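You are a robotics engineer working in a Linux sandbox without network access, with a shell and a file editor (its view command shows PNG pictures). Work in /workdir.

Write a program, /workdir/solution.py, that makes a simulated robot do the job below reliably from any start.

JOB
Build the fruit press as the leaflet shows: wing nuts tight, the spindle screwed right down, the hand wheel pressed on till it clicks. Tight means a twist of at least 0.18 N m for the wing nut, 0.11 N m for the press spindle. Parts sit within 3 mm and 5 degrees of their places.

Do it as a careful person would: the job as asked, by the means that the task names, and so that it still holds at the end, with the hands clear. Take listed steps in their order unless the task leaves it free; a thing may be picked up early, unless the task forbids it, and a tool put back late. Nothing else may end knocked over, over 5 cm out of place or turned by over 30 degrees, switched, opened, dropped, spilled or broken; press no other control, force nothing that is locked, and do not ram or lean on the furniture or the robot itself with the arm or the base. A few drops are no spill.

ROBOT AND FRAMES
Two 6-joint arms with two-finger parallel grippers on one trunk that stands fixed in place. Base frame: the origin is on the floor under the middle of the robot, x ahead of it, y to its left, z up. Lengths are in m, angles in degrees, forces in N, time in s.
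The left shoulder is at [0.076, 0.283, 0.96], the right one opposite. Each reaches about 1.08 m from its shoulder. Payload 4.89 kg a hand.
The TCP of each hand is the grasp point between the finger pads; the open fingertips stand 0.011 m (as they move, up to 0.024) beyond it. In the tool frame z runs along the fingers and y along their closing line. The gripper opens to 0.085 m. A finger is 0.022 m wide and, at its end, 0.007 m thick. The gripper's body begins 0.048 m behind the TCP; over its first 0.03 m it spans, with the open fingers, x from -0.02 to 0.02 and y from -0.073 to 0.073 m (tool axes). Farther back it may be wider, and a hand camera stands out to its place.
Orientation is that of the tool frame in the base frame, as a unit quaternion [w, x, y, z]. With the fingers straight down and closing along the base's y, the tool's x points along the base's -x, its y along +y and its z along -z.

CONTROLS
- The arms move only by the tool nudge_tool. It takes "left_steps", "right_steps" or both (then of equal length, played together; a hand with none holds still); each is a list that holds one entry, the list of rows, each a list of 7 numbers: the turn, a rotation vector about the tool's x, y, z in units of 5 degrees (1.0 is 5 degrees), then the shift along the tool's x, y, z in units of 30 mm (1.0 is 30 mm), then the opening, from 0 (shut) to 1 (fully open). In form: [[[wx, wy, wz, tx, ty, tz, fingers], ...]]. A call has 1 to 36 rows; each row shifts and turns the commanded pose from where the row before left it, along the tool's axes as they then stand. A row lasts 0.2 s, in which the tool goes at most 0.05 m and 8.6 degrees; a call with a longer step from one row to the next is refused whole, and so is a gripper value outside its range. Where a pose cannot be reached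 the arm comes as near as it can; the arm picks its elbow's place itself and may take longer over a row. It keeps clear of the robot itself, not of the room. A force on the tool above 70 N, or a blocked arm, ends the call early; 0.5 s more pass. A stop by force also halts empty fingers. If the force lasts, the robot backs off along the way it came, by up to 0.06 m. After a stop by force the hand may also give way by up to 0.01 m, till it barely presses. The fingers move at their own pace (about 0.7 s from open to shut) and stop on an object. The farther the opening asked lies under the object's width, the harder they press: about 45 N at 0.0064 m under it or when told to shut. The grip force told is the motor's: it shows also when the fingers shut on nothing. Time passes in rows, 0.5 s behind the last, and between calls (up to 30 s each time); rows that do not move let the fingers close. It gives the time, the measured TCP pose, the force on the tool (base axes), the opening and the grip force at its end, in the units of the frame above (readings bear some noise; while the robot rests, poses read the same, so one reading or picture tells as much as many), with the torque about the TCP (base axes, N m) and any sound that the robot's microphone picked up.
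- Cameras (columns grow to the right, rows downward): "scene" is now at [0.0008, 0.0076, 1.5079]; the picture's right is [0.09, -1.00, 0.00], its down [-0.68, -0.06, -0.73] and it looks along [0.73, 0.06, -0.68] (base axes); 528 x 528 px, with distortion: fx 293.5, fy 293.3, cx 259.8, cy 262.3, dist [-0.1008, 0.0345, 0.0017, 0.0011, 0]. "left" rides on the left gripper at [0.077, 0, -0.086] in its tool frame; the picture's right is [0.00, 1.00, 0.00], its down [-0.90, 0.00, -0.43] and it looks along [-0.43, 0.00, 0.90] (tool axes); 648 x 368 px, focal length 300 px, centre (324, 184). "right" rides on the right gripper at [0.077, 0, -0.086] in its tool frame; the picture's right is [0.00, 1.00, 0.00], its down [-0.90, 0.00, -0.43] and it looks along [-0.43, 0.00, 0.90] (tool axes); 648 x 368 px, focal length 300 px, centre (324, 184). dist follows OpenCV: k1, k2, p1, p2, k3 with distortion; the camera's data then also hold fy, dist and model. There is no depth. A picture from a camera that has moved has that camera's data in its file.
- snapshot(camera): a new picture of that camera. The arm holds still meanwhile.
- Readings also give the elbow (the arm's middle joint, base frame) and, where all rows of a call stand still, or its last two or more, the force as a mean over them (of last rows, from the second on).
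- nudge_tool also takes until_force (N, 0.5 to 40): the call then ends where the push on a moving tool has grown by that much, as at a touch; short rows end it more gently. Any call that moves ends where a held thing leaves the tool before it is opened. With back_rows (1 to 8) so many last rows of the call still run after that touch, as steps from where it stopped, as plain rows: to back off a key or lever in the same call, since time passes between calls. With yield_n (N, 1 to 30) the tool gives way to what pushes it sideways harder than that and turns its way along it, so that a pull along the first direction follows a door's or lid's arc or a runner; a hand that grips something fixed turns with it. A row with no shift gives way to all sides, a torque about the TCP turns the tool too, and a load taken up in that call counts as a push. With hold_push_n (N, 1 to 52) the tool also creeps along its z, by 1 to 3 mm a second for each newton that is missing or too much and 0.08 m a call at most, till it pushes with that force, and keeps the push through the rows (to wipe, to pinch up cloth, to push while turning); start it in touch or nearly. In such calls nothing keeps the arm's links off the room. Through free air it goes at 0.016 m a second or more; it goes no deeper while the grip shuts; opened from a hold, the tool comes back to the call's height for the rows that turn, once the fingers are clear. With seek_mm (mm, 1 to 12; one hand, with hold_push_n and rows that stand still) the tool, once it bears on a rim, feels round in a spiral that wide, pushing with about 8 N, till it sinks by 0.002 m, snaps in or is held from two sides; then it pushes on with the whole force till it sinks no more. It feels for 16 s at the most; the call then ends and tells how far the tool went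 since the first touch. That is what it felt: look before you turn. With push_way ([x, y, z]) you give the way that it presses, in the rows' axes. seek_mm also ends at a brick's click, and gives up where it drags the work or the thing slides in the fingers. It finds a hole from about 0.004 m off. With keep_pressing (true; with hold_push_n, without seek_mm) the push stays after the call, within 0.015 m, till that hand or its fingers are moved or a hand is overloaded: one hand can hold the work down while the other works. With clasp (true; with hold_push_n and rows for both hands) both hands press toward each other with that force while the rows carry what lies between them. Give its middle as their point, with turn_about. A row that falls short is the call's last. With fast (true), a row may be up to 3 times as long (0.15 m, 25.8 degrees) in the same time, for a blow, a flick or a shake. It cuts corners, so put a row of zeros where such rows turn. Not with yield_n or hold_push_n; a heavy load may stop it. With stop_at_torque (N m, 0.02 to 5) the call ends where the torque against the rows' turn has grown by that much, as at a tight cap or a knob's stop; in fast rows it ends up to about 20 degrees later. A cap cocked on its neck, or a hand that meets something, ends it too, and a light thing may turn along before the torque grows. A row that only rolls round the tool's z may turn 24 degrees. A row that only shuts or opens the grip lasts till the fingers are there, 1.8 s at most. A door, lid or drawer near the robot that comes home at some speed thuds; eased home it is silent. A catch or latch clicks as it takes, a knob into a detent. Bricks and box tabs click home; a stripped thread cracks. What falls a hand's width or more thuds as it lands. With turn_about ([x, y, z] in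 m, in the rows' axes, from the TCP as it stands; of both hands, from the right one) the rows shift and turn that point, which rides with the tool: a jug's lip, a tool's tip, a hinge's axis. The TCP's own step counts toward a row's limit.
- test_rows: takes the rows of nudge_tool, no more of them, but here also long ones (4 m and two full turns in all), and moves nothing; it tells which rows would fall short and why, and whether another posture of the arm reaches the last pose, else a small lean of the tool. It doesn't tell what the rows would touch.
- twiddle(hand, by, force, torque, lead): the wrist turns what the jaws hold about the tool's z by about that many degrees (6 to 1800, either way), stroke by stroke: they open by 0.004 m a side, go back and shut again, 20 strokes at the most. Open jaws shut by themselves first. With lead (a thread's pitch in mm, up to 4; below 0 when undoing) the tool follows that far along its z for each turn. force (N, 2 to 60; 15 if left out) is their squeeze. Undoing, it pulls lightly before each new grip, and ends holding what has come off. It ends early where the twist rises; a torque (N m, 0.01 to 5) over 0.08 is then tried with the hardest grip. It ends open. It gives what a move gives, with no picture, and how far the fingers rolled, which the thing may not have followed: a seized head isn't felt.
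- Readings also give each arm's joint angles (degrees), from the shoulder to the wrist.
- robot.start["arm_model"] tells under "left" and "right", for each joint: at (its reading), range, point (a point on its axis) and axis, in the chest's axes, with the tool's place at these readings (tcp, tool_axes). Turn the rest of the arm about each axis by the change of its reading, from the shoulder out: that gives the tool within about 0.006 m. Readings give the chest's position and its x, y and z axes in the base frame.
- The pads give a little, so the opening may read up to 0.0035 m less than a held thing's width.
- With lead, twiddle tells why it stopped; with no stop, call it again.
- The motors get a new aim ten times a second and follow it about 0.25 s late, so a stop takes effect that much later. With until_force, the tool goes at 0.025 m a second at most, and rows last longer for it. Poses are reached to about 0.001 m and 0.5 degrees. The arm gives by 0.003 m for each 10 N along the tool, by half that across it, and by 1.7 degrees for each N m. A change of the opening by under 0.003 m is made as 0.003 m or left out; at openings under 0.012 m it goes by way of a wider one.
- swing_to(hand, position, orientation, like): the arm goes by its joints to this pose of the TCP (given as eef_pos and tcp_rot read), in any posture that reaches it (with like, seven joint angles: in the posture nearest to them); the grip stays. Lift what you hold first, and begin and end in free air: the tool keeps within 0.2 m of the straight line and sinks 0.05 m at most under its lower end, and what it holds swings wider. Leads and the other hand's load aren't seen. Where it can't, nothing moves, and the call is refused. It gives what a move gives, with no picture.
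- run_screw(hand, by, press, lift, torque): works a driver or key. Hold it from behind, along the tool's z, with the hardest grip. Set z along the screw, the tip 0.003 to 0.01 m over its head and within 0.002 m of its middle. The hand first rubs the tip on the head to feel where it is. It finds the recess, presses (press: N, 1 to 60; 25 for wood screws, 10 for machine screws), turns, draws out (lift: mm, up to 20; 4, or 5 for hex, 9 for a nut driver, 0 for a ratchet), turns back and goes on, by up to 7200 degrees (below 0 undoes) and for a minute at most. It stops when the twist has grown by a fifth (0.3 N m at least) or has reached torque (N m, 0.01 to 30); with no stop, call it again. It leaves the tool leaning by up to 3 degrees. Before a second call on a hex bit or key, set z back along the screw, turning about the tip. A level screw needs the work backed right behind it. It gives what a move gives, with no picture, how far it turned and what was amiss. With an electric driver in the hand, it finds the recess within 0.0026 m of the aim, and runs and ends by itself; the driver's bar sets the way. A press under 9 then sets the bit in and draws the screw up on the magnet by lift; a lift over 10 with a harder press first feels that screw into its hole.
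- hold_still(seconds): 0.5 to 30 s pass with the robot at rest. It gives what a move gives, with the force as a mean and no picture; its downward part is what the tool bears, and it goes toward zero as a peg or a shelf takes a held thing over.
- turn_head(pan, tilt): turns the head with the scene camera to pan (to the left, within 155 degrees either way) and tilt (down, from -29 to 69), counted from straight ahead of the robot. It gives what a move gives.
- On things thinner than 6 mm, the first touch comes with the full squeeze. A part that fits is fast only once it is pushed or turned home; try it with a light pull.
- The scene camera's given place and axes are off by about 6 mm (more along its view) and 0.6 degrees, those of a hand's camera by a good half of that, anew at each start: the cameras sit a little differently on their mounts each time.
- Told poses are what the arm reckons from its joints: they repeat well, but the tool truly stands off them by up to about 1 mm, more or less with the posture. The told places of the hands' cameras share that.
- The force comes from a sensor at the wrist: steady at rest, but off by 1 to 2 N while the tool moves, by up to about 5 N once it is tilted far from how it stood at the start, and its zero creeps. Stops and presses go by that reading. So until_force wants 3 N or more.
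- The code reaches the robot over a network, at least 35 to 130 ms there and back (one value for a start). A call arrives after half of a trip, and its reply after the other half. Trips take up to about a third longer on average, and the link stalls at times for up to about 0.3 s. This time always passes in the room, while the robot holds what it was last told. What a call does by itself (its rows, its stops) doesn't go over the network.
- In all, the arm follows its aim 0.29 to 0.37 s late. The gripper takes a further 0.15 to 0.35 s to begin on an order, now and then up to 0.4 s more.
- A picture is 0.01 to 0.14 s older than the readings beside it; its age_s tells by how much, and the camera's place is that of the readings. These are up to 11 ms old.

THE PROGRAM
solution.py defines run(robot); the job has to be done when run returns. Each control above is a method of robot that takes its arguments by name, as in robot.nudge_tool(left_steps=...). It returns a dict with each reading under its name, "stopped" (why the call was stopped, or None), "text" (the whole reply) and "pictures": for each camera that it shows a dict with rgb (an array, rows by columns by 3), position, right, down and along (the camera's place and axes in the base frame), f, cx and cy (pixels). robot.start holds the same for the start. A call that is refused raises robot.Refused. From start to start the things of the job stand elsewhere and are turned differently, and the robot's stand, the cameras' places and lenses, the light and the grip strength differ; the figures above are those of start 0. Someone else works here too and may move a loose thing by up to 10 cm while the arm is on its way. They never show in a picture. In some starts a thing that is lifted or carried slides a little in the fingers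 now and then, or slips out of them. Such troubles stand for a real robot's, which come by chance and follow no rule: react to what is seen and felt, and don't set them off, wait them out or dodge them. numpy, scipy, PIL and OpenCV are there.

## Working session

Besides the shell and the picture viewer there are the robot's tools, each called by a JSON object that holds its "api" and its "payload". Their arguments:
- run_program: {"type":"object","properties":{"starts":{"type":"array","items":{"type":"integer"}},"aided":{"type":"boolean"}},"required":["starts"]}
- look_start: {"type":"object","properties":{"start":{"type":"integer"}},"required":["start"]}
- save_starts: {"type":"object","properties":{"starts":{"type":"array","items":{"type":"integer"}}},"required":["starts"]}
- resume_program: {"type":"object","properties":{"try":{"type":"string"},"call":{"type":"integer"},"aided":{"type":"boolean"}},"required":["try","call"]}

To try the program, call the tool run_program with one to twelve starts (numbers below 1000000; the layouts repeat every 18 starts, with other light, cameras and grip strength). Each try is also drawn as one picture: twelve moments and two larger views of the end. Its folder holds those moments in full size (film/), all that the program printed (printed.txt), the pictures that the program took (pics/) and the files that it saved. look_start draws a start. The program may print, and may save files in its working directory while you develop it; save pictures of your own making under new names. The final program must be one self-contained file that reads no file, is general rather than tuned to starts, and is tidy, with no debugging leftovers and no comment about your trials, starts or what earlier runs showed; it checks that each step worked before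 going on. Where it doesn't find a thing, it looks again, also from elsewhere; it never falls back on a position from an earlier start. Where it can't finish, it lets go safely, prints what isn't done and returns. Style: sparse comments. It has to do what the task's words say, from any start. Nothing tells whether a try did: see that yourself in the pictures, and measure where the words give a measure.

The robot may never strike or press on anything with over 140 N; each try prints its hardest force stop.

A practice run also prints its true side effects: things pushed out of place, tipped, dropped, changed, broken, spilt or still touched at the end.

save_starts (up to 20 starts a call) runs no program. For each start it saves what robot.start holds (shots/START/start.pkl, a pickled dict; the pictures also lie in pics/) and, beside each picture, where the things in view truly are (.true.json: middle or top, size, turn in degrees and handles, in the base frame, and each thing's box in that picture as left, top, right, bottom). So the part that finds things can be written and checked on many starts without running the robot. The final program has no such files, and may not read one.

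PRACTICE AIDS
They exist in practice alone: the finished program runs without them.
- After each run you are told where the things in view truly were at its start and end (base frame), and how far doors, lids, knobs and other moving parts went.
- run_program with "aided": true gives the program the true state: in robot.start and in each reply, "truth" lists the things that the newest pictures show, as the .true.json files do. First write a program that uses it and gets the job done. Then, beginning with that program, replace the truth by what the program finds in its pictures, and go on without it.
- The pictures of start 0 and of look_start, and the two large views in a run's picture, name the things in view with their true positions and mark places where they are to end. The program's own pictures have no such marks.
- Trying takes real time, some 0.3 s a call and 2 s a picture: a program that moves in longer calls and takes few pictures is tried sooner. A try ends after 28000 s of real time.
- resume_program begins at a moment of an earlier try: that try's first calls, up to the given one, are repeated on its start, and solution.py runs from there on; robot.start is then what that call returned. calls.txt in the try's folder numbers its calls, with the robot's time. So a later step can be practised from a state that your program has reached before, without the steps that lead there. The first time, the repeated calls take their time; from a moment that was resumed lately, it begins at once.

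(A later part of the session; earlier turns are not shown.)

```bash
cd /workdir; cat src/65_handle.py
```

```text
# ---------------------------------------------------------------- taking and placing

HOVER, HIGH = 45 * MM, 110 * MM
APPROACH = np.linspace(0, HIGH, 7)[1:]


class BaseMoved(Mishap):
    pass


class Lost(Mishap):
    pass


class Plan:
    """Who takes a thing how, and where to."""

    def __init__(self, cost, arm, thing, grip, source, target):
        self.cost, self.arm, self.thing, self.grip, self.source, self.target = cost, arm, thing, grip, source, target


class Handler(Cell):
    def __init__(self, robot):
        super().__init__(robot)
        self.failed = []

    def finger_room(self, arm, T, width, others, own):
        """The least room round the pads and, less a margin, round the rest of the arm."""
        _, pads, rest = hand_model(round(min(width, FULL) / MM))
        room = others.room(apply(T, pads), 6 * MM)
        if room > 0:
            room = min(room, (others + own).room(apply(T, rest), 9 * MM) - 3 * MM,
                       others.room(arm.posture(T)[2], 0.08) - ARM_RADIUS - 8 * MM)
        return room

    def best_pose(self, arm, part, grip, poses, others, rise, limit):
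        """Among the part's poses, the cheapest at which the arm can hold it so and raise it; and the cost."""
        ranked = []
        for P in poses:
            T = P @ grip.T
            if T[2, 2] < -0.4 and arm.reaches(T):
                spare, roll, _ = arm.posture(shifted(T, rise * Z))
                if spare >= STRETCH and abs(roll) < MAX_ROLL - 6:
                    failures = sum(gap(T, F) < 8 * MM and T[:3, 2] @ F[:3, 2] > 0.98 for F in self.failed)
                    ranked.append((0.4 * max(0, 1 - spare / 0.025) + 0.2 * (roll / 170) ** 2 + 0.6 * (1 + T[2, 2])
                                   + 0.8 * max(0, -T[2, 0]) + 0.6 * failures, P))
        best, width = (limit, None), grip.width + 9 * MM
        for cost, P in sorted(ranked, key=lambda entry: entry[0]):
            if cost < best[0]:
                T, own = P @ grip.T, part.shape.solids.moved(P)
                room = self.finger_room(arm, T, width, others, own)
                for Q, opening in [(T, grip.width)] + [(backed(T, by), width) for by in APPROACH if T[2, 2] > -0.998]:
                    if room > 0.8 * MM:
                        room = min(room, self.finger_room(arm, Q, opening, others, own))
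                cost += 1.2 * (1 - room / (6 * MM)) ** 2
                if room > 0.8 * MM and cost < best[0]:
                    best = (cost, P)
        return best

    def plan(self, thing, targets, entry=0.0, grips=None, limit=12.0, at=None):
        """The best arm and grip to bring a thing to one of the target poses."""
        part, best = thing.part, None
        others = self.clutter(thing) + slab(TABLE)
        sources = [(thing.T if at is None else at) @ S for S in part.alike]
        targets = [T @ S for T in targets for S in part.alike]
        for grip, arm in itertools.product(grips or part.grips, self.arms):
            cost = grip.cost + 0.3 * (arm is not self.busy)
            if cost < limit:
                first, source = self.best_pose(arm, part, grip, sources, others, 0.0, limit - cost)
                if source is not None:
                    second, target = self.best_pose(arm, part, grip, targets, others, entry + 8 * MM, limit - cost - first)
                    if target is not None:
                        limit = cost + first + second
                        best = Plan(limit, arm, thing, grip, source, target)
        return best

    def usable(self, thing, P, limit=12.0):
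        """The grips by which an arm can take the thing at this pose."""
        part, others = thing.part, self.clutter(thing) + slab(TABLE)
        poses = [P @ S for S in part.alike]
        return (grip for grip in part.grips
                if any(self.best_pose(arm, part, grip, poses, others, 0.0, limit)[1] is not None for arm in self.arms))

    def stands(self, thing, R):
        """Free places between the boards' outer edges, each as the poses in which the thing can rest there."""
        part, (x0, y0) = thing.part, self.base.T[:2, 3]
        others = self.clutter(thing)
        others = Solids(others.rows[others.hi[:, 2] > TABLE + 1.5 * BOARD])
        boards = [board.T for board in self.things if board.part in (RACK, TRAY)]
        front = min([T[0, 3] for T in boards] + [x0]) - 0.14
        grid = np.array(list(itertools.product(np.arange(front, x0 + 0.11, 0.015), y0 + np.arange(-0.36, 0.43, 0.015), [TABLE])))
        free = np.minimum(*(others.distance(grid + z * Z) for z in (0.02, 0.06)))
        away = np.linalg.norm(grid - thing.middle, axis=1) + 2 * np.maximum(grid[:, 0] - x0 + 0.03, 0)
        turns = range(0, 360, 30) if abs(R[2, 2]) < 0.9 else range(0, 360 // part.turns, 30) if part.turns else [0]
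        for k in np.argsort(away - 6 * np.minimum(free, 0.07)):
            poses = []
            for a in turns if free[k] > 0.022 else ():
                spin = turn(Z, a) @ R
                P = pose(grid[k] - (spin @ part.middle) * [1, 1, 0] + Z * part.foot(spin), spin)
                skin = apply(P, part.skin)
                edges = np.min([(np.abs(apply(inv(T), skin)[:, :2]) - [0.14, 0.135]).max(1) for T in boards] + [1 + 0 * skin[:, 0]], 0)
                lift = Z * BOARD * (edges.max() < 0)
                if (edges.min() > 8 * MM or edges.max() < -4 * MM) and skin[:, 0].min() > front \
                        and others.room(skin + lift, 0.012) >= 0.012:
                    poses.append(shifted(P, lift))
            if poses:
                yield poses

    def plan_staging(self, thing, R, onward):
        """A move that sets the thing down, turned by R, at a place from which there is an onward plan."""
        grips = [grip for grip in self.usable(thing, thing.T) if (R @ grip.T[:3, 2])[2] < -0.4 or R[2, 2] < 0.9]
        plans = []
        for poses in itertools.islice(self.stands(thing, R), 150 if grips else 0):
            poses = [(then.cost, P) for P in poses for then in [onward(P)] if then]
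            move = poses and self.plan(thing, [P for _, P in poses], grips=grips)
            if move:
                move.cost += np.mean([cost for cost, _ in poses])
                plans.append(move)
                if len(plans) == 5:
                    break
        return min(plans, key=lambda plan: plan.cost, default=None)

    def plan_regrip(self, thing, targets, **demands):
        """A move that stands the thing up handily, or else lays it where it can be stood up."""
        def onward(P):
            return self.plan(thing, targets, limit=2.5, at=P, **demands)

        def raising(P):
            foot = np.r_[apply(P, thing.part.middle)[:2], apply(P, thing.part.skin)[:, 2].min()]
            return self.plan(thing, [pose(foot, turn(Z, a)) for a in range(0, 180, 30)], limit=5, at=P)

        move = self.plan_staging(thing, np.eye(3), onward)
        if move is None and thing.part.lies and abs(thing.T[2, 2]) < 0.7:
            up = thing.T[2, :3]
            R = max(thing.part.lies, key=lambda R: max((R @ S[:3, :3].T)[2] @ up for S in thing.part.alike))
            move = self.plan_staging(thing, R, raising)
        return move

    def refit(self, thing, views):
        """Correct a thing's pose by close views; a small correction is preferred."""
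        part, clutter = thing.part, self.clutter(thing)
        found, loose = (fit(part.shape, thing.T, views, sigma, clutter, reaches, part.middle) for sigma, reaches in
                        (((0.5, 0.5, 0.2, 0.15, 0.15, 0.3), (4, 3, 2, 2)), ((3, 3, 0.5, 0.7, 0.7, 6), (9, 6, 4, 3, 2, 2))))
        log('  refit', part.name, f'{found.score:.2f} {loose.score:.2f} | {found.support:.2f} {loose.support:.2f}', diff(thing.T, found.T), diff(thing.T, loose.T))  #dbg
        if max(found.score, loose.score) < 0.45:
            fits = (fit(part.shape, T, views, (2, 2, 0.5, 0.7, 0.7, 5), clutter, (4, 3, 2, 2), part.middle) for T in scattered(thing, 20))
            loose = max([loose] + [f for f in fits if f.score > 0.55 or gap(f.T, thing.T) < 3 * MM], key=lambda f: f.support)
            log('  scattered', f'{loose.score:.2f} {loose.support:.2f}', diff(thing.T, loose.T))  #dbg
        found = loose if loose.support > found.support + 0.08 else found
        newest = fit(part.shape, found.T, views[-1:], (1, 1, 0.5, 0.5, 0.5, 1), clutter, (3, 2), part.middle)
        log('  newest', f'{newest.score:.2f} n{newest.count}', versus(part, found.T))  #dbg
        if found.score < 0.27 or newest.score < 0.27 and newest.count > 20:
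            raise Mishap(f'the {part.name} is not where it was')
        thing.T = found.T
        for rack in self.loose(RACK) if part is STAVE else ():
            x, y, _ = apply(inv(rack.T), thing.middle)
            askew = (heading(rack.T[:3, 0]) - heading(thing.T[:3, 0]) + 90) % 180 - 90
            if abs(y) < 0.135 and min(abs(x - slot) for slot in SLOTS) < 4 * MM and abs(thing.T[2, 2]) > 0.99 and abs(askew) < 5:
                thing.T = pose(thing.T[:3, 3], turn(Z, askew) @ thing.T[:3, :3])

    def relax(self, arm, force, torque):
        """Give way to what has come to push the hand sideways or twist it since these readings."""
        for _ in range(3):
            push, spin = (arm.force - force) * [1, 1, 0], (arm.torque - torque)[2]
            if np.linalg.norm(push) < 2 and abs(spin) < 0.13:
                break
            log('  relax', push, spin)  #dbg
            arm.play([pose(arm.aim[:3, 3] + 0.2 * MM * push, turn(Z, 2.2 * spin) @ arm.aim[:3, :3])] * 3)

    def take(self, plan):
        arm, thing, grip, part = plan.arm, plan.thing, plan.grip, plan.thing.part
        thing.T = plan.source
        others, goal = self.clutter(thing) + slab(TABLE), thing.T @ grip.T
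        self.failed.append(goal)
        opening = grip.width + next((slack for slack in (0.024, 0.018, 0.013) if all(
            self.finger_room(arm, backed(goal, by), grip.width + slack, others, thing.solids) > 4 * MM for by in (0, *APPROACH))), 9 * MM)
        arm.opening = min(opening, FULL)
        self.travel(arm, arm.within_reach(backed(goal, HIGH), 25))
        views = []
        for distance, step in ((HOVER, 5 * MM), (0, 3 * MM)):
            views.append(arm.look())
            self.refit(thing, views)
            goal = thing.T @ grip.T
            path = arm.between(arm.aim, backed(goal, HOVER), step) + arm.between(backed(goal, HOVER), backed(goal, distance), step)
            if arm.play([arm.within_reach(T, 25) for T in path] + path[-1:] * arm.reaches(path[-1]), until_force=5):
                raise Mishap(f'the fingers met something on their way to the {part.name}')
        for _ in range(3):
            arm.go([goal])
            force, torque = arm.force, arm.torque
            stopped = arm.fingers(0)
            log('  shut', f'{arm.width * 1000:.1f}', arm.force - force, arm.torque - torque, diff(goal, arm.T))  #dbg
            if stopped or not -2.5 * MM < arm.width - grip.width < 2.5 * MM:
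                raise Mishap(f'the {part.name} was not gripped')
            self.relax(arm, force, torque)
            goal, span = arm.aim, arm.width
            hold = self.centred(inv(arm.T) @ thing.T, grip)
            aside = shifted(goal, self.way_out(arm, thing, arm.T @ hold))
            path = arm.between(goal, aside, 4 * MM) + arm.between(aside, shifted(aside, 0.036 * Z), 3 * MM)
            path = [arm.within_reach(T, 10) for T in path]
            stuck = arm.play(path + path[-1:] * 2, until_force=part.weight + 4)
            log('  lifted', f'{arm.width * 1000:.1f}', bool(stuck), arm.force - force, arm.torque - torque)  #dbg
            if arm.width < span - 2 * MM:
                if arm.width > 1.2 * MM:
                    arm.slide(goal, 2 * MM, until_force=3)
                raise Mishap(f'the {part.name} slipped')
            if not stuck and (force - arm.force)[2] < part.weight + 2.5:
                self.things.remove(thing)
                self.failed.pop()
                arm.held, arm.grip, arm.hold, arm.span = thing, grip, hold, span
                self.check_hold(arm, arm.look(), True)
                return
            arm.slide(goal, 2 * MM, until_force=part.weight + 12)
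            arm.fingers(opening)
        raise Mishap(f'the {part.name} did not come free')

    def way_out(self, arm, thing, P):
        """The shortest level shift that frees a gripped thing from what hangs over it."""
        others, skin = self.clutter(thing), apply(P, thing.part.skin)
        near = others.distances(skin).min(1)
        above, least = Solids(others.rows[near > 6 * MM]), min(near.min(), 0) - 1 * MM

        def rises(shift):
            return all(above.room(skin + shift + z * Z, 0.01) > 2 * MM for z in np.arange(0.008, 0.09, 0.008))

        for length, a in () if rises(0) else itertools.product(np.arange(0.01, 0.11, 0.01), range(0, 360, 15)):
            shift = turn(Z, a) @ X * length + 2 * MM * Z
            if rises(shift) and all(min(self.room(arm, shifted(arm.T, t * shift), others, 0.01),
                                        others.room(skin + t * shift, 0.01)) > least for t in np.linspace(0.2, 1, 5)):
                log('  way out', shift)  #dbg
                return shift
        return 0 * Z

    @staticmethod
    def centred(hold, grip):
        """The part's pose in the tool once the pads have squared it up."""
        point = apply(hold, grip.point)
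        R = align(hold[:3, :3] @ grip.T[:3, 1], Y) @ hold[:3, :3]
        return pose(point * [1, 0, 1] - R @ grip.point, R)

    def check_hold(self, arm, view, fresh=False):
        """Fit the held part's pose in the fingers, in which it may have slid or turned; tells whether that worked."""
        part, clutter = arm.held.part, self.clutter()
        T, across = view.tool @ arm.hold, view.tool[:3, 1]
        about, down = apply(T, arm.grip.point), unit(np.cross(across, np.cross(across, Z)))
        aside, askew = (1.3, 1.0) if fresh else (0.5, 0.4)

        def attempts(slides, turns, sigma, reaches):
            return [fit(part.shape, pose(about + down * mm * MM, turn(across, a)) @ shifted(T, -about), [view], sigma, clutter,
                        reaches, arm.grip.point, np.c_[np.cross(across, down), across, down]) for mm in slides for a in turns]

        def merit(f):
            return f.support * min(1, 1.3 * f.count / (still.count + 1))

        found = still = attempts([0], [0], (aside, 0.3, 0.6, 0.3, askew, 0.5), (7, 5, 3, 2))[0]
        slid = max(attempts((3, 6, 10, 14), [0], (0.5 * aside, 0.3, 3, 0.3, 0.7 * askew, 0.5), (8, 5, 3, 2, 2)), key=merit)
        if merit(slid) > still.support + 0.07 and gap(slid.T, still.T) > 2 * MM:
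            found = slid
        turned = found  #dbg
        if found.support < 0.72:
            fits = attempts((0, 4, 9), (-7, 7, -13, 13, -19, 19, -26, 26), (0.5, 0.3, 2.5, 0.3, 4, 0.5), (10, 7, 4, 3, 2, 2))
            turned = max([f for f in fits if twist(f.T, T) > 3] + [found], key=merit)
            found = turned if merit(turned) > found.support + 0.12 else found
        log('  hold', f'{found.score:.2f} | {still.support:.2f} {slid.support:.2f} {turned.support:.2f} n{found.count}', diff(arm.hold, inv(view.tool) @ found.T), versus(part, found.T))  #dbg
        if found.score >= 0.25:
            arm.hold = inv(view.tool) @ found.T
        if gap(arm.hold, inv(arm.grip.T)) > 4 * MM or twist(arm.hold, inv(arm.grip.T)) > 4:
            arm.grip = copy.copy(arm.grip)
            arm.grip.T = inv(arm.hold)
        return found.score >= 0.25

    def check_base(self, arm, views):
        """Follow the base, where the views show enough of it."""
        clutter = self.clutter(self.base)
        if arm.held:
            clutter += arm.held.part.shape.solids.moved(arm.T @ arm.hold)
        found, loose = (fit(BASE.shape, arm.base, views, (mm, mm, 0.1, 0.03, 0.03, degrees), clutter, reaches)
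                        for mm, degrees, reaches in ((1, 0.3, (5, 3, 2, 2)), (4, 2, (12, 8, 5, 3, 2, 2))))
        log('  base', f'{found.score:.2f} {loose.score:.2f} n{found.count}', diff(arm.base, found.T), diff(arm.base, loose.T))  #dbg
        if found.count < 60:
            return
        found = loose if loose.score > found.score + 0.1 else found
        if found.score < 0.3:
            raise BaseMoved('the base is not where it was')
        for other in self.arms:
            if other is arm or gap(other.base, found.T) > 3 * MM or twist(other.base, found.T) > 1:
                other.base = found.T
        self.move_base(found.T)

    def bring(self, arm, P):
        """Move the held part to a pose; tells whether the way was free."""
        if arm.play(arm.between(arm.aim, P @ inv(arm.hold), 3 * MM, 2), until_force=6):
            return False
        for _ in range(2):
            off = (P - arm.T @ arm.hold)[:3, 3] * [1, 1, 0]
            if np.abs(off).max() > 0.55 * MM:
                arm.go([shifted(arm.aim, off)])
        log('  bring', diff(arm.T @ arm.hold, P))  #dbg
        return gap(arm.T @ arm.hold, P) < 2.5 * MM and twist(arm.T @ arm.hold, P) < 3

    def line_up(self, arm, seat, entry):
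        """Hold the part just above where it starts to enter its seat, which is given in the base's frame.
        Gives up where the part has shifted much in the fingers."""
        grip = arm.grip
        self.travel(arm, arm.within_reach(shifted(arm.base @ seat, (entry + 0.025) * Z) @ inv(arm.hold), 12))
        for above in (7 * MM, 3 * MM):
            view = arm.look()
            if not self.check_hold(arm, view):
                raise Mishap(f'the {arm.held.part.name} does not sit well in the fingers')
            self.check_base(arm, [view])
            if arm.grip is not grip:
                return False
            if not self.bring(arm, shifted(arm.base @ seat, (entry + above) * Z)):
                raise Mishap(f'the {arm.held.part.name} could not be brought over its place')
        return True

    def sink(self, arm, by, force):
        """Go down to a floor that is expected so far below, till it pushes back."""
        goal = shifted(arm.aim, -(by + (4 + 0.8 * force) * MM) * Z)
        stopped = arm.slide(goal, (2 if by > 0.05 else 1) * MM, until_force=force)
        log('  sink', f'{by * 1000:.0f}', force, bool(stopped), arm.force, arm.torque, 'z', f'{((arm.T @ arm.hold)[2, 3] - TABLE) * 1000:.1f}')  #dbg

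    def release(self, arm):
        thing, arm.held = arm.held, None
        thing.T = arm.T @ arm.hold
        self.things.append(thing)
        arm.fingers(arm.grip.width + 9 * MM)
        self.back_off(arm)
        return thing

    def back_off(self, arm):
        arm.go([arm.within_reach(T, 10) for T in arm.between(arm.aim, backed(arm.aim, HOVER), 7 * MM)])

    def set_down(self, arm, P, grip):
        """Set the held thing down at a pose that was chosen for this grip."""
        if arm.grip is grip:
            self.travel(arm, arm.within_reach(shifted(P, 0.03 * Z) @ inv(arm.hold), 10))
            seen = self.check_hold(arm, arm.look())
        if arm.grip is not grip:
            return self.put_away(arm)
        if seen and self.bring(arm, shifted(P, 5 * MM * Z)):
            self.sink(arm, 5 * MM, 3)
            self.release(arm).T = P
        else:
            self.sink(arm, 0.06, 3)
            thing = self.release(arm)
            self.things.remove(thing)
            self.look_again(thing.part, P[:3, 3])

    def put_away(self, arm):
        """Set the held thing down at a free place."""
        thing, part, others = arm.held, arm.held.part, self.clutter() + slab(TABLE)
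        thing.T = arm.T @ arm.hold
        for R in (np.eye(3), *part.lies, thing.T[:3, :3]):
            for poses in itertools.islice(self.stands(thing, R), 300):
                P = self.best_pose(arm, part, arm.grip, [P @ S for P in poses for S in part.alike], others, 0.03, 2.0)[1]
                if P is not None:
                    return self.set_down(arm, P, arm.grip)
        raise Mishap(f'there is no free place for the {part.name}')

    def plan_drag(self, thing):
        """An arm, a pose with its shut fingers on top of a lying thing, and a shift to where the thing can be gripped."""
        others, skin, pads = self.clutter(thing), apply(thing.T, thing.part.skin), hand_model(0)[1]

        def free(arm, T):
            return arm.reaches(T) and self.finger_room(arm, T, 0, others, Solids()) > 3 * MM

        touches = []
        for lean, arm, way, roll in itertools.product((0, 12, 24, 36), self.arms, range(0, 360, 45), range(-150, 151, 30)):
            T = arm.rolled(thing.top, turn(turn(Z, way) @ X, lean) @ -Z, roll)
            tips = apply(T, pads)
            T = shifted(T, thing.top - tips[tips[:, 2] < tips[:, 2].min() + MM].mean(0))
            if (lean or not way) and all(free(arm, Q) for Q in (T, shifted(T, 0.015 * Z), shifted(T, 0.03 * Z))):
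                touches.append((arm, T))
        for limit, length, way in itertools.product((0.9, 12.0), np.arange(0.03, 0.2, 0.02), range(0, 360, 15)) if touches else ():
            shifts = np.linspace(0.1, 1, 10)[:, None] * (turn(Z, way) @ X * length)
            if all(others.room(skin + shift + 2 * MM * Z, MM) > 0 for shift in shifts) and all(
                    any(self.usable(thing, shifted(thing.T, k * shifts[-1]), limit)) for k in (0.8, 1)):
                for arm, T in touches:
                    if all(free(arm, shifted(T, shift)) for shift in shifts):
                        return arm, T, shifts[-1]
        return None

    def drag(self, thing, arm, T, shift):
        log('drag', arm.side, show(T), shift)  #dbg
        arm.opening, before = 0, thing.top
        self.travel(arm, shifted(T, 0.03 * Z))
        self.refit(thing, [arm.look()])
        arm.go(arm.between(arm.aim, shifted(T, thing.top - before + 5 * MM * Z), 4 * MM), until_force=5)
        self.sink(arm, 5 * MM, 3)
        arm.play([arm.aim] * 3 + arm.between(arm.aim, shifted(arm.aim, shift), 3 * MM), hold_push_n=6,
                 push_way=(-arm.aim[2, :3]).tolist())
        self.back_off(arm)
        arm.opening = FULL
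        self.things.remove(thing)
        thing = self.confirm(Thing(thing.part, shifted(thing.T, shift)))
        self.things += [thing] if thing else []

    def make_room(self, thing):
        """Drag a thing that can't be gripped where it lies, or take a neighbour away; tells whether that was possible."""
        move = self.plan_drag(thing) if thing.part is STAVE and abs(thing.T[2, 2]) < 0.3 else None
        if move:
            self.drag(thing, *move)
            return True
        skin = apply(thing.T, thing.part.skin)
        neighbours = {other: other.solids.room(skin, 0.1) for other in self.things if other.part.grips and not other.built}
        for other in sorted(neighbours, key=neighbours.get):
            if other is not thing and neighbours[other] < 0.1:
                plan = self.plan_staging(other, np.eye(3), lambda P: gap(P, thing.T) > 0.2 and self.plan(other, [P], limit=3.0, at=P))
                if plan:
                    log('clearing', other.part.name)  #dbg
                    self.take(plan)
                    self.set_down(plan.arm, plan.target, plan.grip)
                    return True
        return False

    def choose(self, part, targets, **demands):
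        """The next move with a thing of this kind, and whether it leads straight to a target."""
        things = sorted(self.loose(part), key=lambda thing: (abs(thing.T[2, 2]) < 0.8, gap(thing.T, targets[0])))
        things = [thing for thing in things if gap(thing.T, targets[0]) < 0.04] or things
        plan = None
        for thing in things:
            if abs(thing.T[2, 2]) > 0.8:
                plan = self.plan(thing, targets, limit=plan.cost - 0.1 if plan else 2.5, **demands) or plan
        if plan:
            return plan, True
        for thing in things:
            plan = self.plan_regrip(thing, targets, **demands)
            if plan:
                return plan, False
        for thing in things:
            plan = self.plan(thing, targets, **demands)
            if plan:
                return plan, True
        return None, False

    def fetch(self, part, targets, **demands):
        """Take a thing of this kind so that it can go to one of the targets, regripping it if need be."""
        for _ in range(7):
            if not self.loose(part):
                self.search(part)
            if not self.loose(part):
                raise Lost(f'no {part.name} was found')
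            plan, direct = self.choose(part, targets, **demands)
            if plan is None:
                if any(self.make_room(thing) for thing in self.loose(part)):
                    continue
                raise Mishap(f'no way to grip the {part.name} was found')
            log('plan', part.name, 'stage' * (not direct), plan.arm.side, f'{plan.cost:.2f} w{plan.grip.width * 1000:.0f}', show(plan.source @ plan.grip.T), '->', show(plan.target @ plan.grip.T))  #dbg
            self.take(plan)
            if direct:
                return plan.arm
            self.set_down(plan.arm, plan.target, plan.grip)
        raise Mishap(f'the {part.name} could not be taken')
```

```bash
cd /workdir; cat src/70_job.py; cat dev/debug.py dev/build.py dev/env.py; nproc; free -g
```

```text
# ---------------------------------------------------------------- the job

NUT_TORQUE, SPINDLE_TORQUE, SPINDLE_LEAD = 0.34, 0.2, 4.0
ATTEMPTS = 6


class Seat:
    """A part's place in the base's frame. Heights of its foot in mm: mouth, where it starts to enter;
    rest, where it is let go; home, where it ends."""

    def __init__(self, part, mouth, rest, home, forces, at=np.eye(4), finish=None, grips=None):
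        self.part, self.forces, self.finish, self.grips = part, forces, finish, grips
        self.mouth, self.rest, self.home = mouth * MM, rest * MM, home * MM
        self.at = at
        self.thing = None

    def poses(self, base, height):
        turns = range(0, 180, 15) if self.part is NUT else [0]
        return [base @ self.at @ pose(height * Z, turn(Z, a)) for a in turns]

    def nearest(self, base, T):
        """The pose in the seat, or on the way down its thread, that is most like T."""
        height = Thing(self.part, T).middle[2] - self.part.middle[2] - base[2, 3]
        poses = self.poses(base, np.clip(height, self.home, self.rest if self.finish else self.home))
        return min((P @ S for P in poses for S in self.part.alike), key=lambda P: twist(P, T))

    def holds(self, base, T):
        P = self.nearest(base, T)
        return np.linalg.norm(Thing(self.part, T).middle - Thing(self.part, P).middle) < 2.5 * MM and angle(T[:3, 2], P[:3, 2]) < 3.5


class Job(Handler):
    def __init__(self, robot):
        super().__init__(robot)
        self.troubles = (Mishap, robot.Refused)
        pockets = [pose(R=turn(Z, 36 * k)) @ pose(0.062 * X) for k in (0, 9, 1, 8, 2, 7, 3, 6, 4, 5)]
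        rods = [pose(y * Y) for y in (-0.108, 0.108)]
        by_the_body = [grip for grip in NUT.grips if grip.width == 18 * MM]
        self.seats = [Seat(STRAINER, 58.5, 38, 38, (6, 12)),
                      *(Seat(STAVE, 58.5, 38.5, 38.5, (8, 14), at) for at in pockets),
                      Seat(PLATE, 110, 74, 74, (4, 8)),
                      Seat(HOOP, 134, 126, 118.5, (5, 10)),
                      *(Seat(TUBE, 187, 51.5, 51.5, (8, 12), at) for at in rods),
                      Seat(CROSSBAR, 187, 157, 157, (8, 14)),
                      *(Seat(NUT, 187, 182.5, 175, (3, 5), at, self.run_nut, by_the_body) for at in rods),
                      Seat(SPINDLE, 185, 165, 149, (4, 7), finish=self.run_spindle),
                      Seat(WHEEL, 255, 244.5, 241, (4, 6), finish=self.press_wheel)]

    def height(self, arm):
        """How high the held part's foot is above the base's."""
        return (inv(arm.base) @ arm.T @ arm.hold)[2, 3]

    def push_in(self, arm, seat, slack):
        """Lower the held part, feeling for the opening where it lands on the rim; tells whether it went in."""
        for force in (*seat.forces, seat.forces[-1]):
            self.sink(arm, self.height(arm) - seat.rest, force)
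            if self.height(arm) > max(seat.mouth - 3 * MM, seat.rest + 2.5 * MM):
                arm.push_down(8, seek_mm=4)
            if self.height(arm) < seat.rest + 2.5 * MM:
                break
        return self.height(arm) < seat.rest + max(slack, 2.5 * MM)

    def lift_out(self, arm, by):
        path = [arm.within_reach(T, 10) for T in arm.between(arm.aim, shifted(arm.aim, by * Z), 3 * MM)]
        return not arm.play(path + path[-1:], until_force=arm.held.part.weight + 9)

    def insert(self, seat):
        part, entry, slack = seat.part, seat.mouth - seat.rest, 0
        arm = self.fetch(part, seat.poses(self.base.T, seat.rest), entry=entry, grips=seat.grips)
        for _ in range(4):
            targets = [P @ S for P in seat.poses(self.base.T, seat.rest) for S in part.alike]
            target = self.best_pose(arm, part, arm.grip, targets, self.clutter() + slab(TABLE), entry + 8 * MM, 12.0)[1]
            if target is None:
                raise Mishap(f'the {part.name} has to be gripped anew')
            if self.line_up(arm, inv(self.base.T) @ target, entry):
                if self.push_in(arm, seat, slack) or not self.lift_out(arm, seat.mouth + 0.012 - self.height(arm)):
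                    break
                slack = min(entry / 2, 0.01)
        else:
            raise Mishap(f'the {part.name} did not go in')
        if part is NUT:
            self.start_thread(arm)
        seat.thing = arm.held
        self.release(arm)

    def locate(self, seat, base, views):
        """Fit a part that should be in its seat, but may have stuck above it."""
        thing, part, clutter = seat.thing, seat.part, self.clutter(seat.thing)
        P = seat.nearest(base, thing.T)
        found = fit(part.shape, P, views, (1, 1, 1, 0.7, 0.7, 2), clutter, (4, 3, 2, 2), part.middle)
        starts = [thing.T] + [T for mm in (0, 4, 9, 15, 21) for T in seat.poses(base, seat.home + mm * MM)[::2]]
        others = [fit(part.shape, T, views, (2.5, 2.5, 3, 3, 3, 12 if part is NUT else 3), clutter, (7, 5, 3, 2, 2), part.middle)
                  for T in starts]
        other = max(others, key=lambda f: f.support)
        log('  locate', part.name, f'{found.score:.2f} {other.score:.2f} | {found.support:.2f} {other.support:.2f} n{found.count}', diff(P, found.T), diff(P, other.T) if other.support > found.support else '', versus(part, P))  #dbg
        return other if other.support > found.support + 0.07 else found

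    def inspect(self, seat):
        """Whether the seat's part is seen to sit there. If not, it counts as loose or lost."""
        thing, part, arm = seat.thing, seat.part, self.busy
        for closer in (False, True):
            views = self.views_round(arm, thing.top, (-130, -45, 45, 130), 0.17) if closer else [arm.look()]
            self.check_base(arm, views)
            found = self.locate(seat, arm.base, views)
            thing.built = found.score > 0.3 and seat.holds(arm.base, found.T)
            if thing.built:
                thing.T = seat.nearest(arm.base, found.T)
                return True
        log('NOT SEATED', part.name)  #dbg
        thing.T, seat.thing = found.T, None
        if found.score < LIKELY:
            self.things.remove(thing)
            self.look_again(part, thing.middle)
        return False

    def at_home(self, seat):
        return self.inspect(seat) and seat.thing.T[2, 3] - self.base.T[2, 3] < seat.home + 2.5 * MM

    def upright(self, arm, tip, width, wound=0):
        """The most upright pose with the fingertips' middle at a point of the base's frame."""
        tip = apply(arm.base, tip)
        for lean in range(30):
            z = turn(np.cross(arm.outward(tip), Z), lean) @ -Z
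            T = arm.rolled(tip - z * fingertip(width), z, -wound * arm.mirror[1])
            if arm.posture(T)[0] > STRETCH:
                break
        return T

    def come_over(self, tip, opening):
        """Bring the hand that stands most upright there over a point of the base's frame."""
        arm = min(self.arms, key=lambda arm: self.upright(arm, tip, opening)[2, 2] + 0.001 * (arm is not self.busy))
        arm.opening = opening
        self.travel(arm, arm.within_reach(backed(self.upright(arm, tip, opening), HOVER), 12))
        return arm

    def start_thread(self, arm):
        """Give the held nut its first turn under a light push."""
        foot = (arm.T @ arm.hold)[:3, 3]
        turned = [pose(foot - 1.5 * MM * Z, turn(Z, -a)) @ shifted(arm.aim, -foot) for a in range(0, 61, 5)]
        arm.play(list(itertools.takewhile(arm.reaches, turned)), stop_at_torque=0.2)
        log('  started', arm.force, arm.torque, self.height(arm))  #dbg

    def sight(self, arm, seat):
        """Follow the seat's part on its way down the thread; tells whether it was seen."""
        thing, view = seat.thing, arm.look()
        self.check_base(arm, [view])
        foot = np.r_[(arm.base @ seat.at)[:2, 3], thing.T[2, 3]]
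        starts = [pose(foot, turn(Z, heading(thing.T[:3, 0]) + a)) for a in range(0, 180, 15)] if thing.part is NUT else \
            [pose([*foot[:2], z]) for z in (foot[2], *TABLE + np.linspace(seat.home, seat.rest, 5))]
        fits = [fit(thing.part.shape, T, [view], (0.7, 0.7, 2, 0.1, 0.1, 8), self.clutter(thing)) for T in starts]
        found = max(fits, key=lambda f: f.score + 0.05 * (f is fits[0]))
        log('  sight', show(found.T), f'{found.score:.2f}', fits.index(found), diff(pose(foot), pose(found.T[:3, 3])))  #dbg
        if found.score > 0.3:
            thing.T = found.T
        return found.score > 0.3

    def run_nut(self, seat):
        """Drive the nut by its wings with half open fingers till it is tight."""
        fork, clear, slack, end = 24 * MM, 56 * MM, 39, 115
        nut, tip = seat.thing, seat.at[:3, 3] + (seat.home + 9 * MM) * Z
        arm = self.come_over(tip, clear)
        seen = [self.sight(arm, seat)]
        while len(seen) < 25 and (len(seen) < 3 or any(seen[-3:])):
            T = self.upright(arm, tip, fork)
            start = (heading(T[:3, 0]) - heading(nut.T[:3, 0]) + 160) % 180 - 160
            arm.roll(start - arm.wound(arm.aim), 22)
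            arm.go([arm.within_reach(P, 12) for P in arm.between(arm.aim, T @ pose(R=turn(Z, start)), 5 * MM)])
            arm.fingers(fork)
            idle = arm.torque[2]
            stopped = arm.roll(end - start, 12, stop_at_torque=0.1)
            while (stopped or arm.torque[2] - idle > 0.1) and arm.torque[2] - idle < NUT_TORQUE and arm.wound(arm.aim) < end + 40:
                arm.roll(4, 2)
            tight = arm.torque[2] - idle >= NUT_TORQUE
            log('  stroke', f'{start:.0f} {arm.wound(arm.aim):.0f} {arm.torque[2] - idle:.2f}', bool(stopped), arm.force)  #dbg
            nut.T = pose(nut.T[:3, 3], turn(Z, heading(arm.aim[:3, 0]) + slack))
            arm.fingers(clear)
            seen.append(self.sight(arm, seat))
            if tight:
                self.back_off(arm)
                return self.at_home(seat)
        raise Mishap('the wing nut does not get tight')

    def run_spindle(self, seat):
        collar, width = 76 * MM, 29.5 * MM
        arm = self.come_over((seat.rest + collar) * Z, 45 * MM)
        for _ in range(4):
            self.sight(arm, seat)
            goal = self.upright(arm, (seat.thing.T[2, 3] - arm.base[2, 3] + collar) * Z, width)
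            arm.go([arm.within_reach(T, 12) for T in arm.between(arm.aim, goal, 4 * MM)])
            stopped = arm.twiddle(by=1800, force=15, torque=SPINDLE_TORQUE, lead=SPINDLE_LEAD)
            log('  twiddle', [l[:200] for l in arm.reply['text'].splitlines() if not l.startswith(('left', 'right', 'chest', 'head', 'time'))], arm.force, diff(goal, arm.T))  #dbg
            seat.thing.T[2, 3] = max(seat.thing.T[2, 3] + arm.T[2, 3] - goal[2, 3], TABLE + seat.home)
            if 'torque' in stopped:
                self.back_off(arm)
                return self.at_home(seat)
        raise Mishap('the spindle does not get tight')

    def press_wheel(self, seat):
        """Press on the wheel's cap with shut fingers till it clicks."""
        cap = (seat.rest + 29.3 * MM) * Z
        arm = self.come_over(cap, 0)
        self.check_base(arm, [arm.look()])
        arm.go([arm.within_reach(T, 12) for T in arm.between(arm.aim, self.upright(arm, cap + 6 * MM * Z, 0), 5 * MM)])
        self.sink(arm, 6 * MM, 4)
        for force in (30, 52):
            if not self.clicked():
                arm.push_down(force)
        self.back_off(arm)
        arm.fingers(FULL)
        seat.thing.T[2, 3] = arm.base[2, 3] + (seat.home if self.clicked() else seat.rest)
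        return self.at_home(seat) and self.clicked()

    def clicked(self):
        return any(word in arm.heard for arm in self.arms for word in ('snap', 'click'))

    def recover(self, trouble, seat):
        """Free the hand, and learn anew where things are."""
        log('TROUBLE', repr(trouble))  #dbg
        arm = self.busy or self.left
        thing, place = arm.held, arm.T[:3, 3]
        over = thing and thing.part is seat.part and np.linalg.norm((arm.T @ arm.hold - arm.base @ seat.at)[:2, 3]) < 0.03
        if thing and not arm.emptied and not (isinstance(trouble, Slipped) and over and self.height(arm) < seat.mouth + 2 * MM):
            self.lift_out(arm, 0.03)
            if isinstance(trouble, BaseMoved):
                self.relocate_base()
            return self.put_away(arm)
        arm.held = None
        arm.fingers(arm.opening or (arm.grip.width if thing else arm.width) + 9 * MM)
        if over:
            seat.thing, thing.T = thing, arm.T @ arm.hold
            self.things.append(thing)
        self.back_off(arm)
        if isinstance(trouble, BaseMoved):
            self.relocate_base()
        if seat.thing:
            seat.thing.built = False
        else:
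            self.look_again((thing or seat).part, place)

    def complete(self, seat):
        seat.thing = seat.thing or next((t for t in self.loose(seat.part) if seat.holds(self.base.T, t.T)), None)
        if seat.thing is None:
            self.left.heard = self.right.heard = ''
            self.insert(seat)
        return (seat.thing.built or self.inspect(seat)) and (seat.finish is None or seat.finish(seat))

    def persist(self, step, seat=None):
        trouble = None
        for _ in range(ATTEMPTS):
            try:
                if trouble and seat:
                    self.recover(trouble, seat)
                trouble = None
                if step():
                    return
            except self.troubles as error:
                if isinstance(error, Lost):
                    raise
                trouble = error
        raise trouble or Mishap(f'the {seat.part.name} does not stay in its place')

    def build(self):
        self.persist(lambda: self.survey() or True)
        checkpoint(self, 'survey')  #dbg
        while self.seats:
            seat = self.seats[0]
            self.persist(lambda: self.complete(seat), seat)
            self.seats.pop(0)
            checkpoint(self, 20 - len(self.seats))  #dbg

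    def leave(self):
        """Let go of what is held and take the hands away."""
        arm = self.busy
        if arm is None:
            return
        if arm.held and not arm.emptied:
            self.put_away(arm)
        arm.held = None
        arm.fingers(max(arm.opening, arm.width + 9 * MM))
        self.park(arm)


def run(robot):
    job = Job(robot)
    for stage in (job.build, job.leave):
        try:
            stage()
        except job.troubles as trouble:
            print(f'Stopped: {trouble}.')
    if job.seats:
        print('Not done:', ', '.join(seat.part.name for seat in job.seats))
    else:
        print('The press is built.')
import time as _time, pickle as _pickle, traceback as _tb
np.set_printoptions(precision=2, suppress=True, linewidth=170)
_now=[0,0]
_LIMIT=[3300,7]
def log(*a):
    if a[0]=='TROUBLE': _LIMIT[1]-=1
    with open('log.txt','a') as f: print(f'{_now[0]:.0f} #{_now[1]}',*a,file=f)
def show(T): return f'[{T[0,3]*1000:.1f} {T[1,3]*1000:.1f} {T[2,3]*1000:.1f}] y{heading(T[:3,0]):.1f} t{min(angle(T[:3,2],Z),angle(T[:3,2],-Z)):.1f}'
def diff(A,B): return f'{((B[:3,3]-A[:3,3])*1000).round(2)} {np.degrees(rotvec(B[:3,:3]@A[:3,:3].T)).round(2)}'
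class Counted:
    def __init__(s,r): s._r=r; s.start=r.start; s.Refused=r.Refused
    def __getattr__(s,k):
        f=getattr(s._r,k)
        def g(**kw):
            if _now[0]>_LIMIT[0] or _LIMIT[1]<0: raise RuntimeError('test limit')
            _now[1]+=1; r=f(**kw); _now[0]=r.get('time',_now[0]); _truth[0]=r.get('truth',_truth[0]); return r
        return g
_PARTS={p.name:p for p in list(COUNTS)+[BASE]}
def checkpoint(cell,tag):
    d=dict(call=_now[1],left=len(cell.seats),busy=cell.busy and cell.busy.side,things=[(t.part.name,t.T,t.built,t.score) for t in cell.things],
           arms=[dict(fix=a.camera.fix,mount=a.mount,aim=a.aim,opening=a.opening,base=a.base,hold=a.hold,held=a.held and a.held.part.name,
                      grip=a.held and a.held.part.grips.index(a.grip)) for a in cell.arms])
    _pickle.dump(d,open(f'state_{tag}.pkl','wb')); log('checkpoint',tag,'-'*20)
    if tag!='survey' and tag>=12 and _truth[0]:
        T={t['name']:t for t in _truth[0]}; b=T.get('press base')
        if b:
            R=turn(Z,b['yaw']+90); o=np.r_[b['centre'][:2],.74]+R@[.0125,0,0]
            log('  TRUE base',((o-cell.base.T[:3,3])*1000).round(1),*[f"| {n} {((np.array(T[n]['centre'])-o)*1000).round(1)} t{T[n]['tilt']}" for n in ('pulp strainer','pressing plate','top hoop','crossbar') if n in T and np.linalg.norm((np.array(T[n]['centre'])-o)[:2])<.03])
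def restore(cls,robot,d):
    pic=dict(position=np.zeros(3),right=X,down=Y,along=Z)
    robot.start=dict(robot.start,pictures=dict(left=pic,right=pic))
    cell=cls(robot); cell.unseen=0.12; cell.surveyed=True; _now[1]=d['call']
    cell.seats=cell.seats[len(cell.seats)-d['left']:]
    for n,T,b,s in d['things']:
        t=Thing(_PARTS[n],T,s); t.built=b; cell.things.append(t)
        if n=='base': cell.base=t
    for a,e in zip(cell.arms,d['arms']):
        a.camera.fix=e['fix']; a.mount=e['mount']; a.aim=e['aim']; a.opening=e['opening']; a.base=e['base']; a.hold=e["hold"]; a.span=a.width
        if e['held']: a.held=Thing(_PARTS[e['held']],a.T@a.hold); a.grip=a.held.part.grips[e['grip']]
        if a.side==d['busy']: cell.busy=a
    return cell
def guarded(f):
    def run(robot):
        t=_time.process_time()
        try: f(Counted(robot))
        except Exception as e:
            log(_tb.format_exc()); print('EXC',repr(e)[:200])
        log('cpu',_time.process_time()-t)
    return run
_NAMES={'stave':'oak stave','hoop':'top hoop','strainer':'pulp strainer','plate':'pressing plate','spindle':'press spindle'}
_truth=[None]
def versus(part,T):
    m=apply(T,part.middle); c=[t for t in _truth[0] or [] if t['name']==_NAMES.get(part.name,part.name)]
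    if not c: return 'no truth'
    t=min(c,key=lambda t:np.linalg.norm(m-t['centre']))
    return f"true-est {((t['centre']-m)*1000).round(1)} tilt {t['tilt']} vs {angle(T[:3,2],Z):.1f}"
_look=Arm.look; _cell=[None]
def _l(self):
    v=_look(self); c=_cell[0]
    with open('views.pkl','ab') as f:
        _pickle.dump(dict(call=_now[1],side=self.side,told=v.told,tool=v.tool,width=self.width,fix=self.camera.fix,hold=self.hold,held=self.held and self.held.part.name,
                          things=[(t.part.name,t.T,t.built) for t in c.things]),f)
    return v
Arm.look=_l
_init=Cell.__init__
def _i(self,robot): _init(self,robot); _cell[0]=self
Cell.__init__=_i
import sys,glob,pickle,base64
# build.py [experiment.py ...] [state.pkl]: concatenates src/*.py (+ experiment) into solution.py; lines ending in '#dbg' are kept only in experiments
src=''.join(open(f).read() for f in sorted(glob.glob('/workdir/src/*.py')))
if len(sys.argv)>1:
    src+='\n'+open('/workdir/dev/debug.py').read()
    for f in sys.argv[1:]:
        if f.endswith('.pkl'):
            b=open(f,'rb').read(); print('call',pickle.loads(b)['call'])
            src+=f'\nimport base64\nSTATE=_pickle.loads(base64.b64decode({base64.b64encode(b)!r}))\n'
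        else: src+='\n'+open(f).read()
else:
    src=''.join(l for l in src.splitlines(True) if not l.rstrip().endswith('#dbg'))
compile(src,'solution.py','exec')
open('/workdir/solution.py','w').write(src); print(len(src.splitlines()),'lines')
import sys,glob,time
sys.path.insert(0,'/workdir/dev')
from data import *
def log(*a): pass
def versus(*a): pass
def diff(A,B): return f'{((B[:3,3]-A[:3,3])*1000).round(2)} {np.degrees(rotvec(B[:3,:3]@A[:3,:3].T)).round(2)}'
for _f in sorted(glob.glob('/workdir/src/*.py')):
    exec(compile(open(_f).read(),_f,'exec'),globals())
np.set_printoptions(precision=4,suppress=True,linewidth=170)
_DOWN=np.diag([-1.,1.,-1.])
def mount_of(run,side):
    p=load_pic(f'/workdir/runs/{run}/pics/000_{side}.png'); s=int(run.split('start')[1])
    try:
        d=pickle.load(open(f'/workdir/shots/{s}/start.pkl','rb')); q=d[side+'_tcp_rot']
        tool=pose(d[side+'_eef_pos'],Rotation.from_quat([*q[1:],q[0]]).as_matrix())
        return inv(tool)@pose(p['position'],np.c_[p['right'],p['down'],p['along']])
    except FileNotFoundError:
        return pose([0.077,0,-0.086],np.array([[0,1,0],[-0.9035,0,-0.4286],[-0.4286,0,0.9035]]).T)
def views_of(run,side,cam=None,width=0.0853):
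    cam=cam or Camera(); M=mount_of(run,side); out=[]
    for p in pics(run,side):
        C=pose(p['position'],np.c_[p['right'],p['down'],p['along']])
        v=View(p,cam,pose(C[:3,3],camera_axes(p)),C@inv(M),width); v.file=p['file']; v.raw=p['rgb']; out.append(v)
    return out
def draw(view,items,scale=3,clutter=None,crop=None,gain=1.0):
    im=cv2.resize(np.clip(view.raw*gain,0,255).astype('u1'),None,fx=scale,fy=scale,interpolation=cv2.INTER_CUBIC)
    cols=[(255,255,0),(0,255,255),(255,0,255),(255,60,60),(60,60,255),(0,255,0)]
    for k,(shape,T) in enumerate(items):
        rows=shape.samples(apply(inv(T),view.T[:3,3])); pts=apply(T,rows[:,:3])
        pts=pts[view.sees(pts,clutter or Solids())]
        for u in (view.project(pts)+0.5)*scale-0.5:
            cv2.circle(im,(int(u[0]*16),int(u[1]*16)),12,cols[k%6],-1,cv2.LINE_AA,4)
    if crop is not None:
        c=(view.project(np.array(crop[0],float))*scale).astype(int); h=int(crop[1]*scale)
        im=cv2.copyMakeBorder(im,h,h,h,h,0); c=np.clip(c,0,view.size*scale).astype(int)
        im=im[c[1]:c[1]+2*h,c[0]:c[0]+2*h]
    return np.ascontiguousarray(im[::-1,::-1])
def save(ims,cols=2,name='/workdir/tmp/a.png'):
    ims=list(ims)
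    h=max(i.shape[0] for i in ims);w=max(i.shape[1] for i in ims)
    ims=[cv2.copyMakeBorder(i,0,h-i.shape[0],0,w-i.shape[1],0) for i in ims]
    while len(ims)%cols: ims.append(np.zeros_like(ims[0]))
    cv2.imwrite(name,np.vstack([np.hstack(ims[i:i+cols]) for i in range(0,len(ims),cols)])[...,::-1])
def learn(make,params,T,views,free=None,sigma=(5,5,5,1,1,5),reaches=(3,2,2,1.5),clutter=None,camera=None):
    """joint fit of shape parameters (mm) and pose"""
    params=dict(params); free=free or list(params); clutter=clutter or Solids(); p0=dict(params)
    for reach in reaches:
        S=make(**params); T=fit(S,T,views,sigma,clutter,(reach,),camera=camera).T
        hide=Solids.hide
        def allrows(sh,eye):
            Solids.hide=lambda s,e,p,slack=0:np.zeros(len(p),bool)
            r=sh.samples(eye); Solids.hide=hide; return r
        D=[make(**{**params,k:params[k]+0.002}) for k in free]
        J=[];R=[];W=[]
        for v in views:
            m=v.match(S,T,reach,clutter)
            if m is None: continue
            pts,n,off,w,_=m; g=v.slopes(pts,n); eye=apply(inv(T),v.T[:3,3])
            A=apply(T,allrows(S,eye)[:,:3])
            from scipy.spatial import cKDTree
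            idx=cKDTree(A).query(pts)[1]
            cols=[]
            for d in D:
                B=apply(T,allrows(d,eye)[:,:3])
                cols.append(((B[idx]-A[idx])*g).sum(1)/0.002 if len(B)==len(A) else np.zeros(len(pts)))
            C=v.T
            extra=[-g@C[:3,:3]*MM,-np.cross(pts-C[:3,3],g)@C[:3,:3]*np.radians(1)] if camera else []
            J.append(np.c_[np.array(cols).T,g*MM,np.cross(pts-T[:3,3],g)*np.radians(1),*extra]);R.append(off);W.append(w)
        J=np.vstack(J);R=np.concatenate(R);W=np.concatenate(W)
        pr=np.r_[np.full(len(free),1/4.),1/np.array(sigma,float)**2,[1/9]*3*bool(camera),[1/.12]*3*bool(camera)]; st=np.zeros(J.shape[1])
        for sc in np.geomspace(reach,0.5,6):
            w=W/(1+((R-J@st)/sc)**2)**2; st=np.linalg.solve(J.T@(J*w[:,None])+np.diag(pr),J.T@(w*R))
        for k,d in zip(free,st): params[k]+=d
        n=len(free); T=pose(T[:3,3]+st[n:n+3]*MM,from_rotvec(np.radians(st[n+3:n+6]))@T[:3,:3])
        if camera: camera.fix=camera.fix@pose(st[n+6:n+9]*MM,from_rotvec(np.radians(st[n+9:])))
    f=fit(make(**params),T,views,sigma,clutter,(2,))
    return {k:round(float(v),2) for k,v in params.items()},f
def show(T): return f'{T[:3,3]*1000} yaw {heading(T[:3,0]):.2f} tilt {angle(T[:3,2],Z):.2f}'
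def ray_hit(v,uv,z):
    d=v.T[:3,:3]@np.r_[(np.array(uv,float)-v.centre)/v.f,1]; c=v.T[:3,3]; return c+d*(z-c[2])/d[2]
def triangulate(obs):
    A=np.zeros((3,3));b=np.zeros(3)
    for v,uv in obs:
        d=unit(v.T[:3,:3]@np.r_[(np.array(uv,float)-v.centre)/v.f,1]); M=np.eye(3)-np.outer(d,d); A+=M; b+=M@v.T[:3,3]
    return np.linalg.solve(A,b)
def plane(v,o,ex,ey,w,h,res=0.1,gain=1.0,step=5):
    """picture on the plane o + x ex + y ey, x in w, y in h (mm), with a grid"""
    xs=np.arange(w[0],w[1],res); ys=np.arange(h[1],h[0],-res)
    Pp=np.array(o)+(xs[None,:,None]*np.array(ex)+ys[:,None,None]*np.array(ey))*MM
    im=np.clip(cv2.remap(v.raw,v.project(Pp).astype('f4'),None,cv2.INTER_CUBIC)*gain,0,255).astype('u1')
    for gx in range(int(np.ceil(w[0]/step))*step,int(w[1]),step):
        for gy in range(int(np.ceil(h[0]/step))*step,int(h[1]),step):
            cv2.circle(im,(int((gx-w[0])/res),int((h[1]-gy)/res)),1,(0,255,255) if gx%10 or gy%10 else (255,0,255),-1)
    for gy in range(int(np.ceil(h[0]/10))*10,int(h[1]),10): cv2.putText(im,str(gy),(0,int((h[1]-gy)/res)+4),0,0.4,(255,255,0),1)
    for gx in range(int(np.ceil(w[0]/10))*10,int(w[1]),10): cv2.putText(im,str(gx),(int((gx-w[0])/res)-8,12),0,0.4,(255,255,0),1)
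    return im
def side(v,o,w,h,res=0.1,gain=1.0):
    d=unit((np.array(o)-v.T[:3,3])*[1,1,0]); return plane(v,o,np.cross(d,Z),Z,(-w,w),h,res,gain)
def flip(uv,s=1): return (647-uv[0]/s,367-uv[1]/s)
def true_pose(t):
    """pose in my part frame (upright things only)"""
    return np.array(t['centre'])
def survey(s,side):
    V=views_of(f'004_start{s}',side); cam=V[0].camera
    b=[t for t in truth(s) if t['name']=='press base'][0]; R=turn(Z,b['yaw']+90)
    T=pose(np.r_[b['centre'][:2],.74]+R@[.0125,0,0],R)
    F=fit(BASE.shape,T,V[1:],(5,5,2,.01,.01,3),camera=cam,reaches=(10,8,5,3,2,2))
    return V,F
class FakeRobot:
    Refused=Exception
    def __init__(self,s=0): self.start=pickle.load(open(f'/workdir/shots/{s}/start.pkl','rb'))
PARTS={p.name:p for p in list(COUNTS)+[BASE]}
def recorded(run):
    """views by call number, with .meta"""
    run=glob.glob(f'/workdir/runs/{run}*')[0]; metas=[]
    with open(run+'/views.pkl','rb') as f:
        while True:
            try: metas.append(pickle.load(f))
            except EOFError: break
    out={}
    for side in('left','right'):
        m=[x for x in metas if x['side']==side]
        if not m: continue
        files=sorted(glob.glob(f'{run}/pics/*_{side}.png'),key=lambda f:int(f.split('/')[-1].split('_')[0]))[-len(m):]
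        for x,f in zip(m,files): x['file']=f; x['fix_last']=m[-1]['fix']; out[x['call']]=x
    class Lazy(dict):
        def __getitem__(s,k):
            x=dict.__getitem__(s,k); cam=Camera(); cam.fix=x['fix_last']; p=load_pic(x['file'])
            v=View(p,cam,x['told'],x['tool'],x['width']); v.raw=p['rgb']; v.meta=x
            v.things=[Thing(PARTS[n],T) for n,T,b in x['things']]
            return v
    return Lazy(sorted(out.items()))
def offline(state,s=0):
    d=pickle.load(open(state,'rb')); c=Job(FakeRobot(s)); c.unseen=0.12; c.surveyed=True
    for n,T,b,sc in d['things']:
        t=Thing(PARTS[n],T,sc); t.built=b; c.things.append(t)
        if n=='base': c.base=t
    for a,e in zip(c.arms,d['arms']):
        a.camera.fix=e['fix']; a.mount=e['mount']; a.aim=e['aim']; a.base=e['base']
    return c
def tshow(T): return f'[{T[0,3]*1000:.0f} {T[1,3]*1000:.0f} {T[2,3]*1000:.0f}] y{heading(T[:3,0]):.0f} t{angle(T[:3,2],-Z):.0f}'
def pshow(m): return m and f'{m.arm.side} {m.cost:.2f} w{m.grip.width*1000:.0f} {tshow(m.source@m.grip.T)} -> {tshow(m.target@m.grip.T)}'
2
               total        used        free      shared  buff/cache   available
Mem:               3           0           3           0           0           3
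Swap:              0           0           0
```

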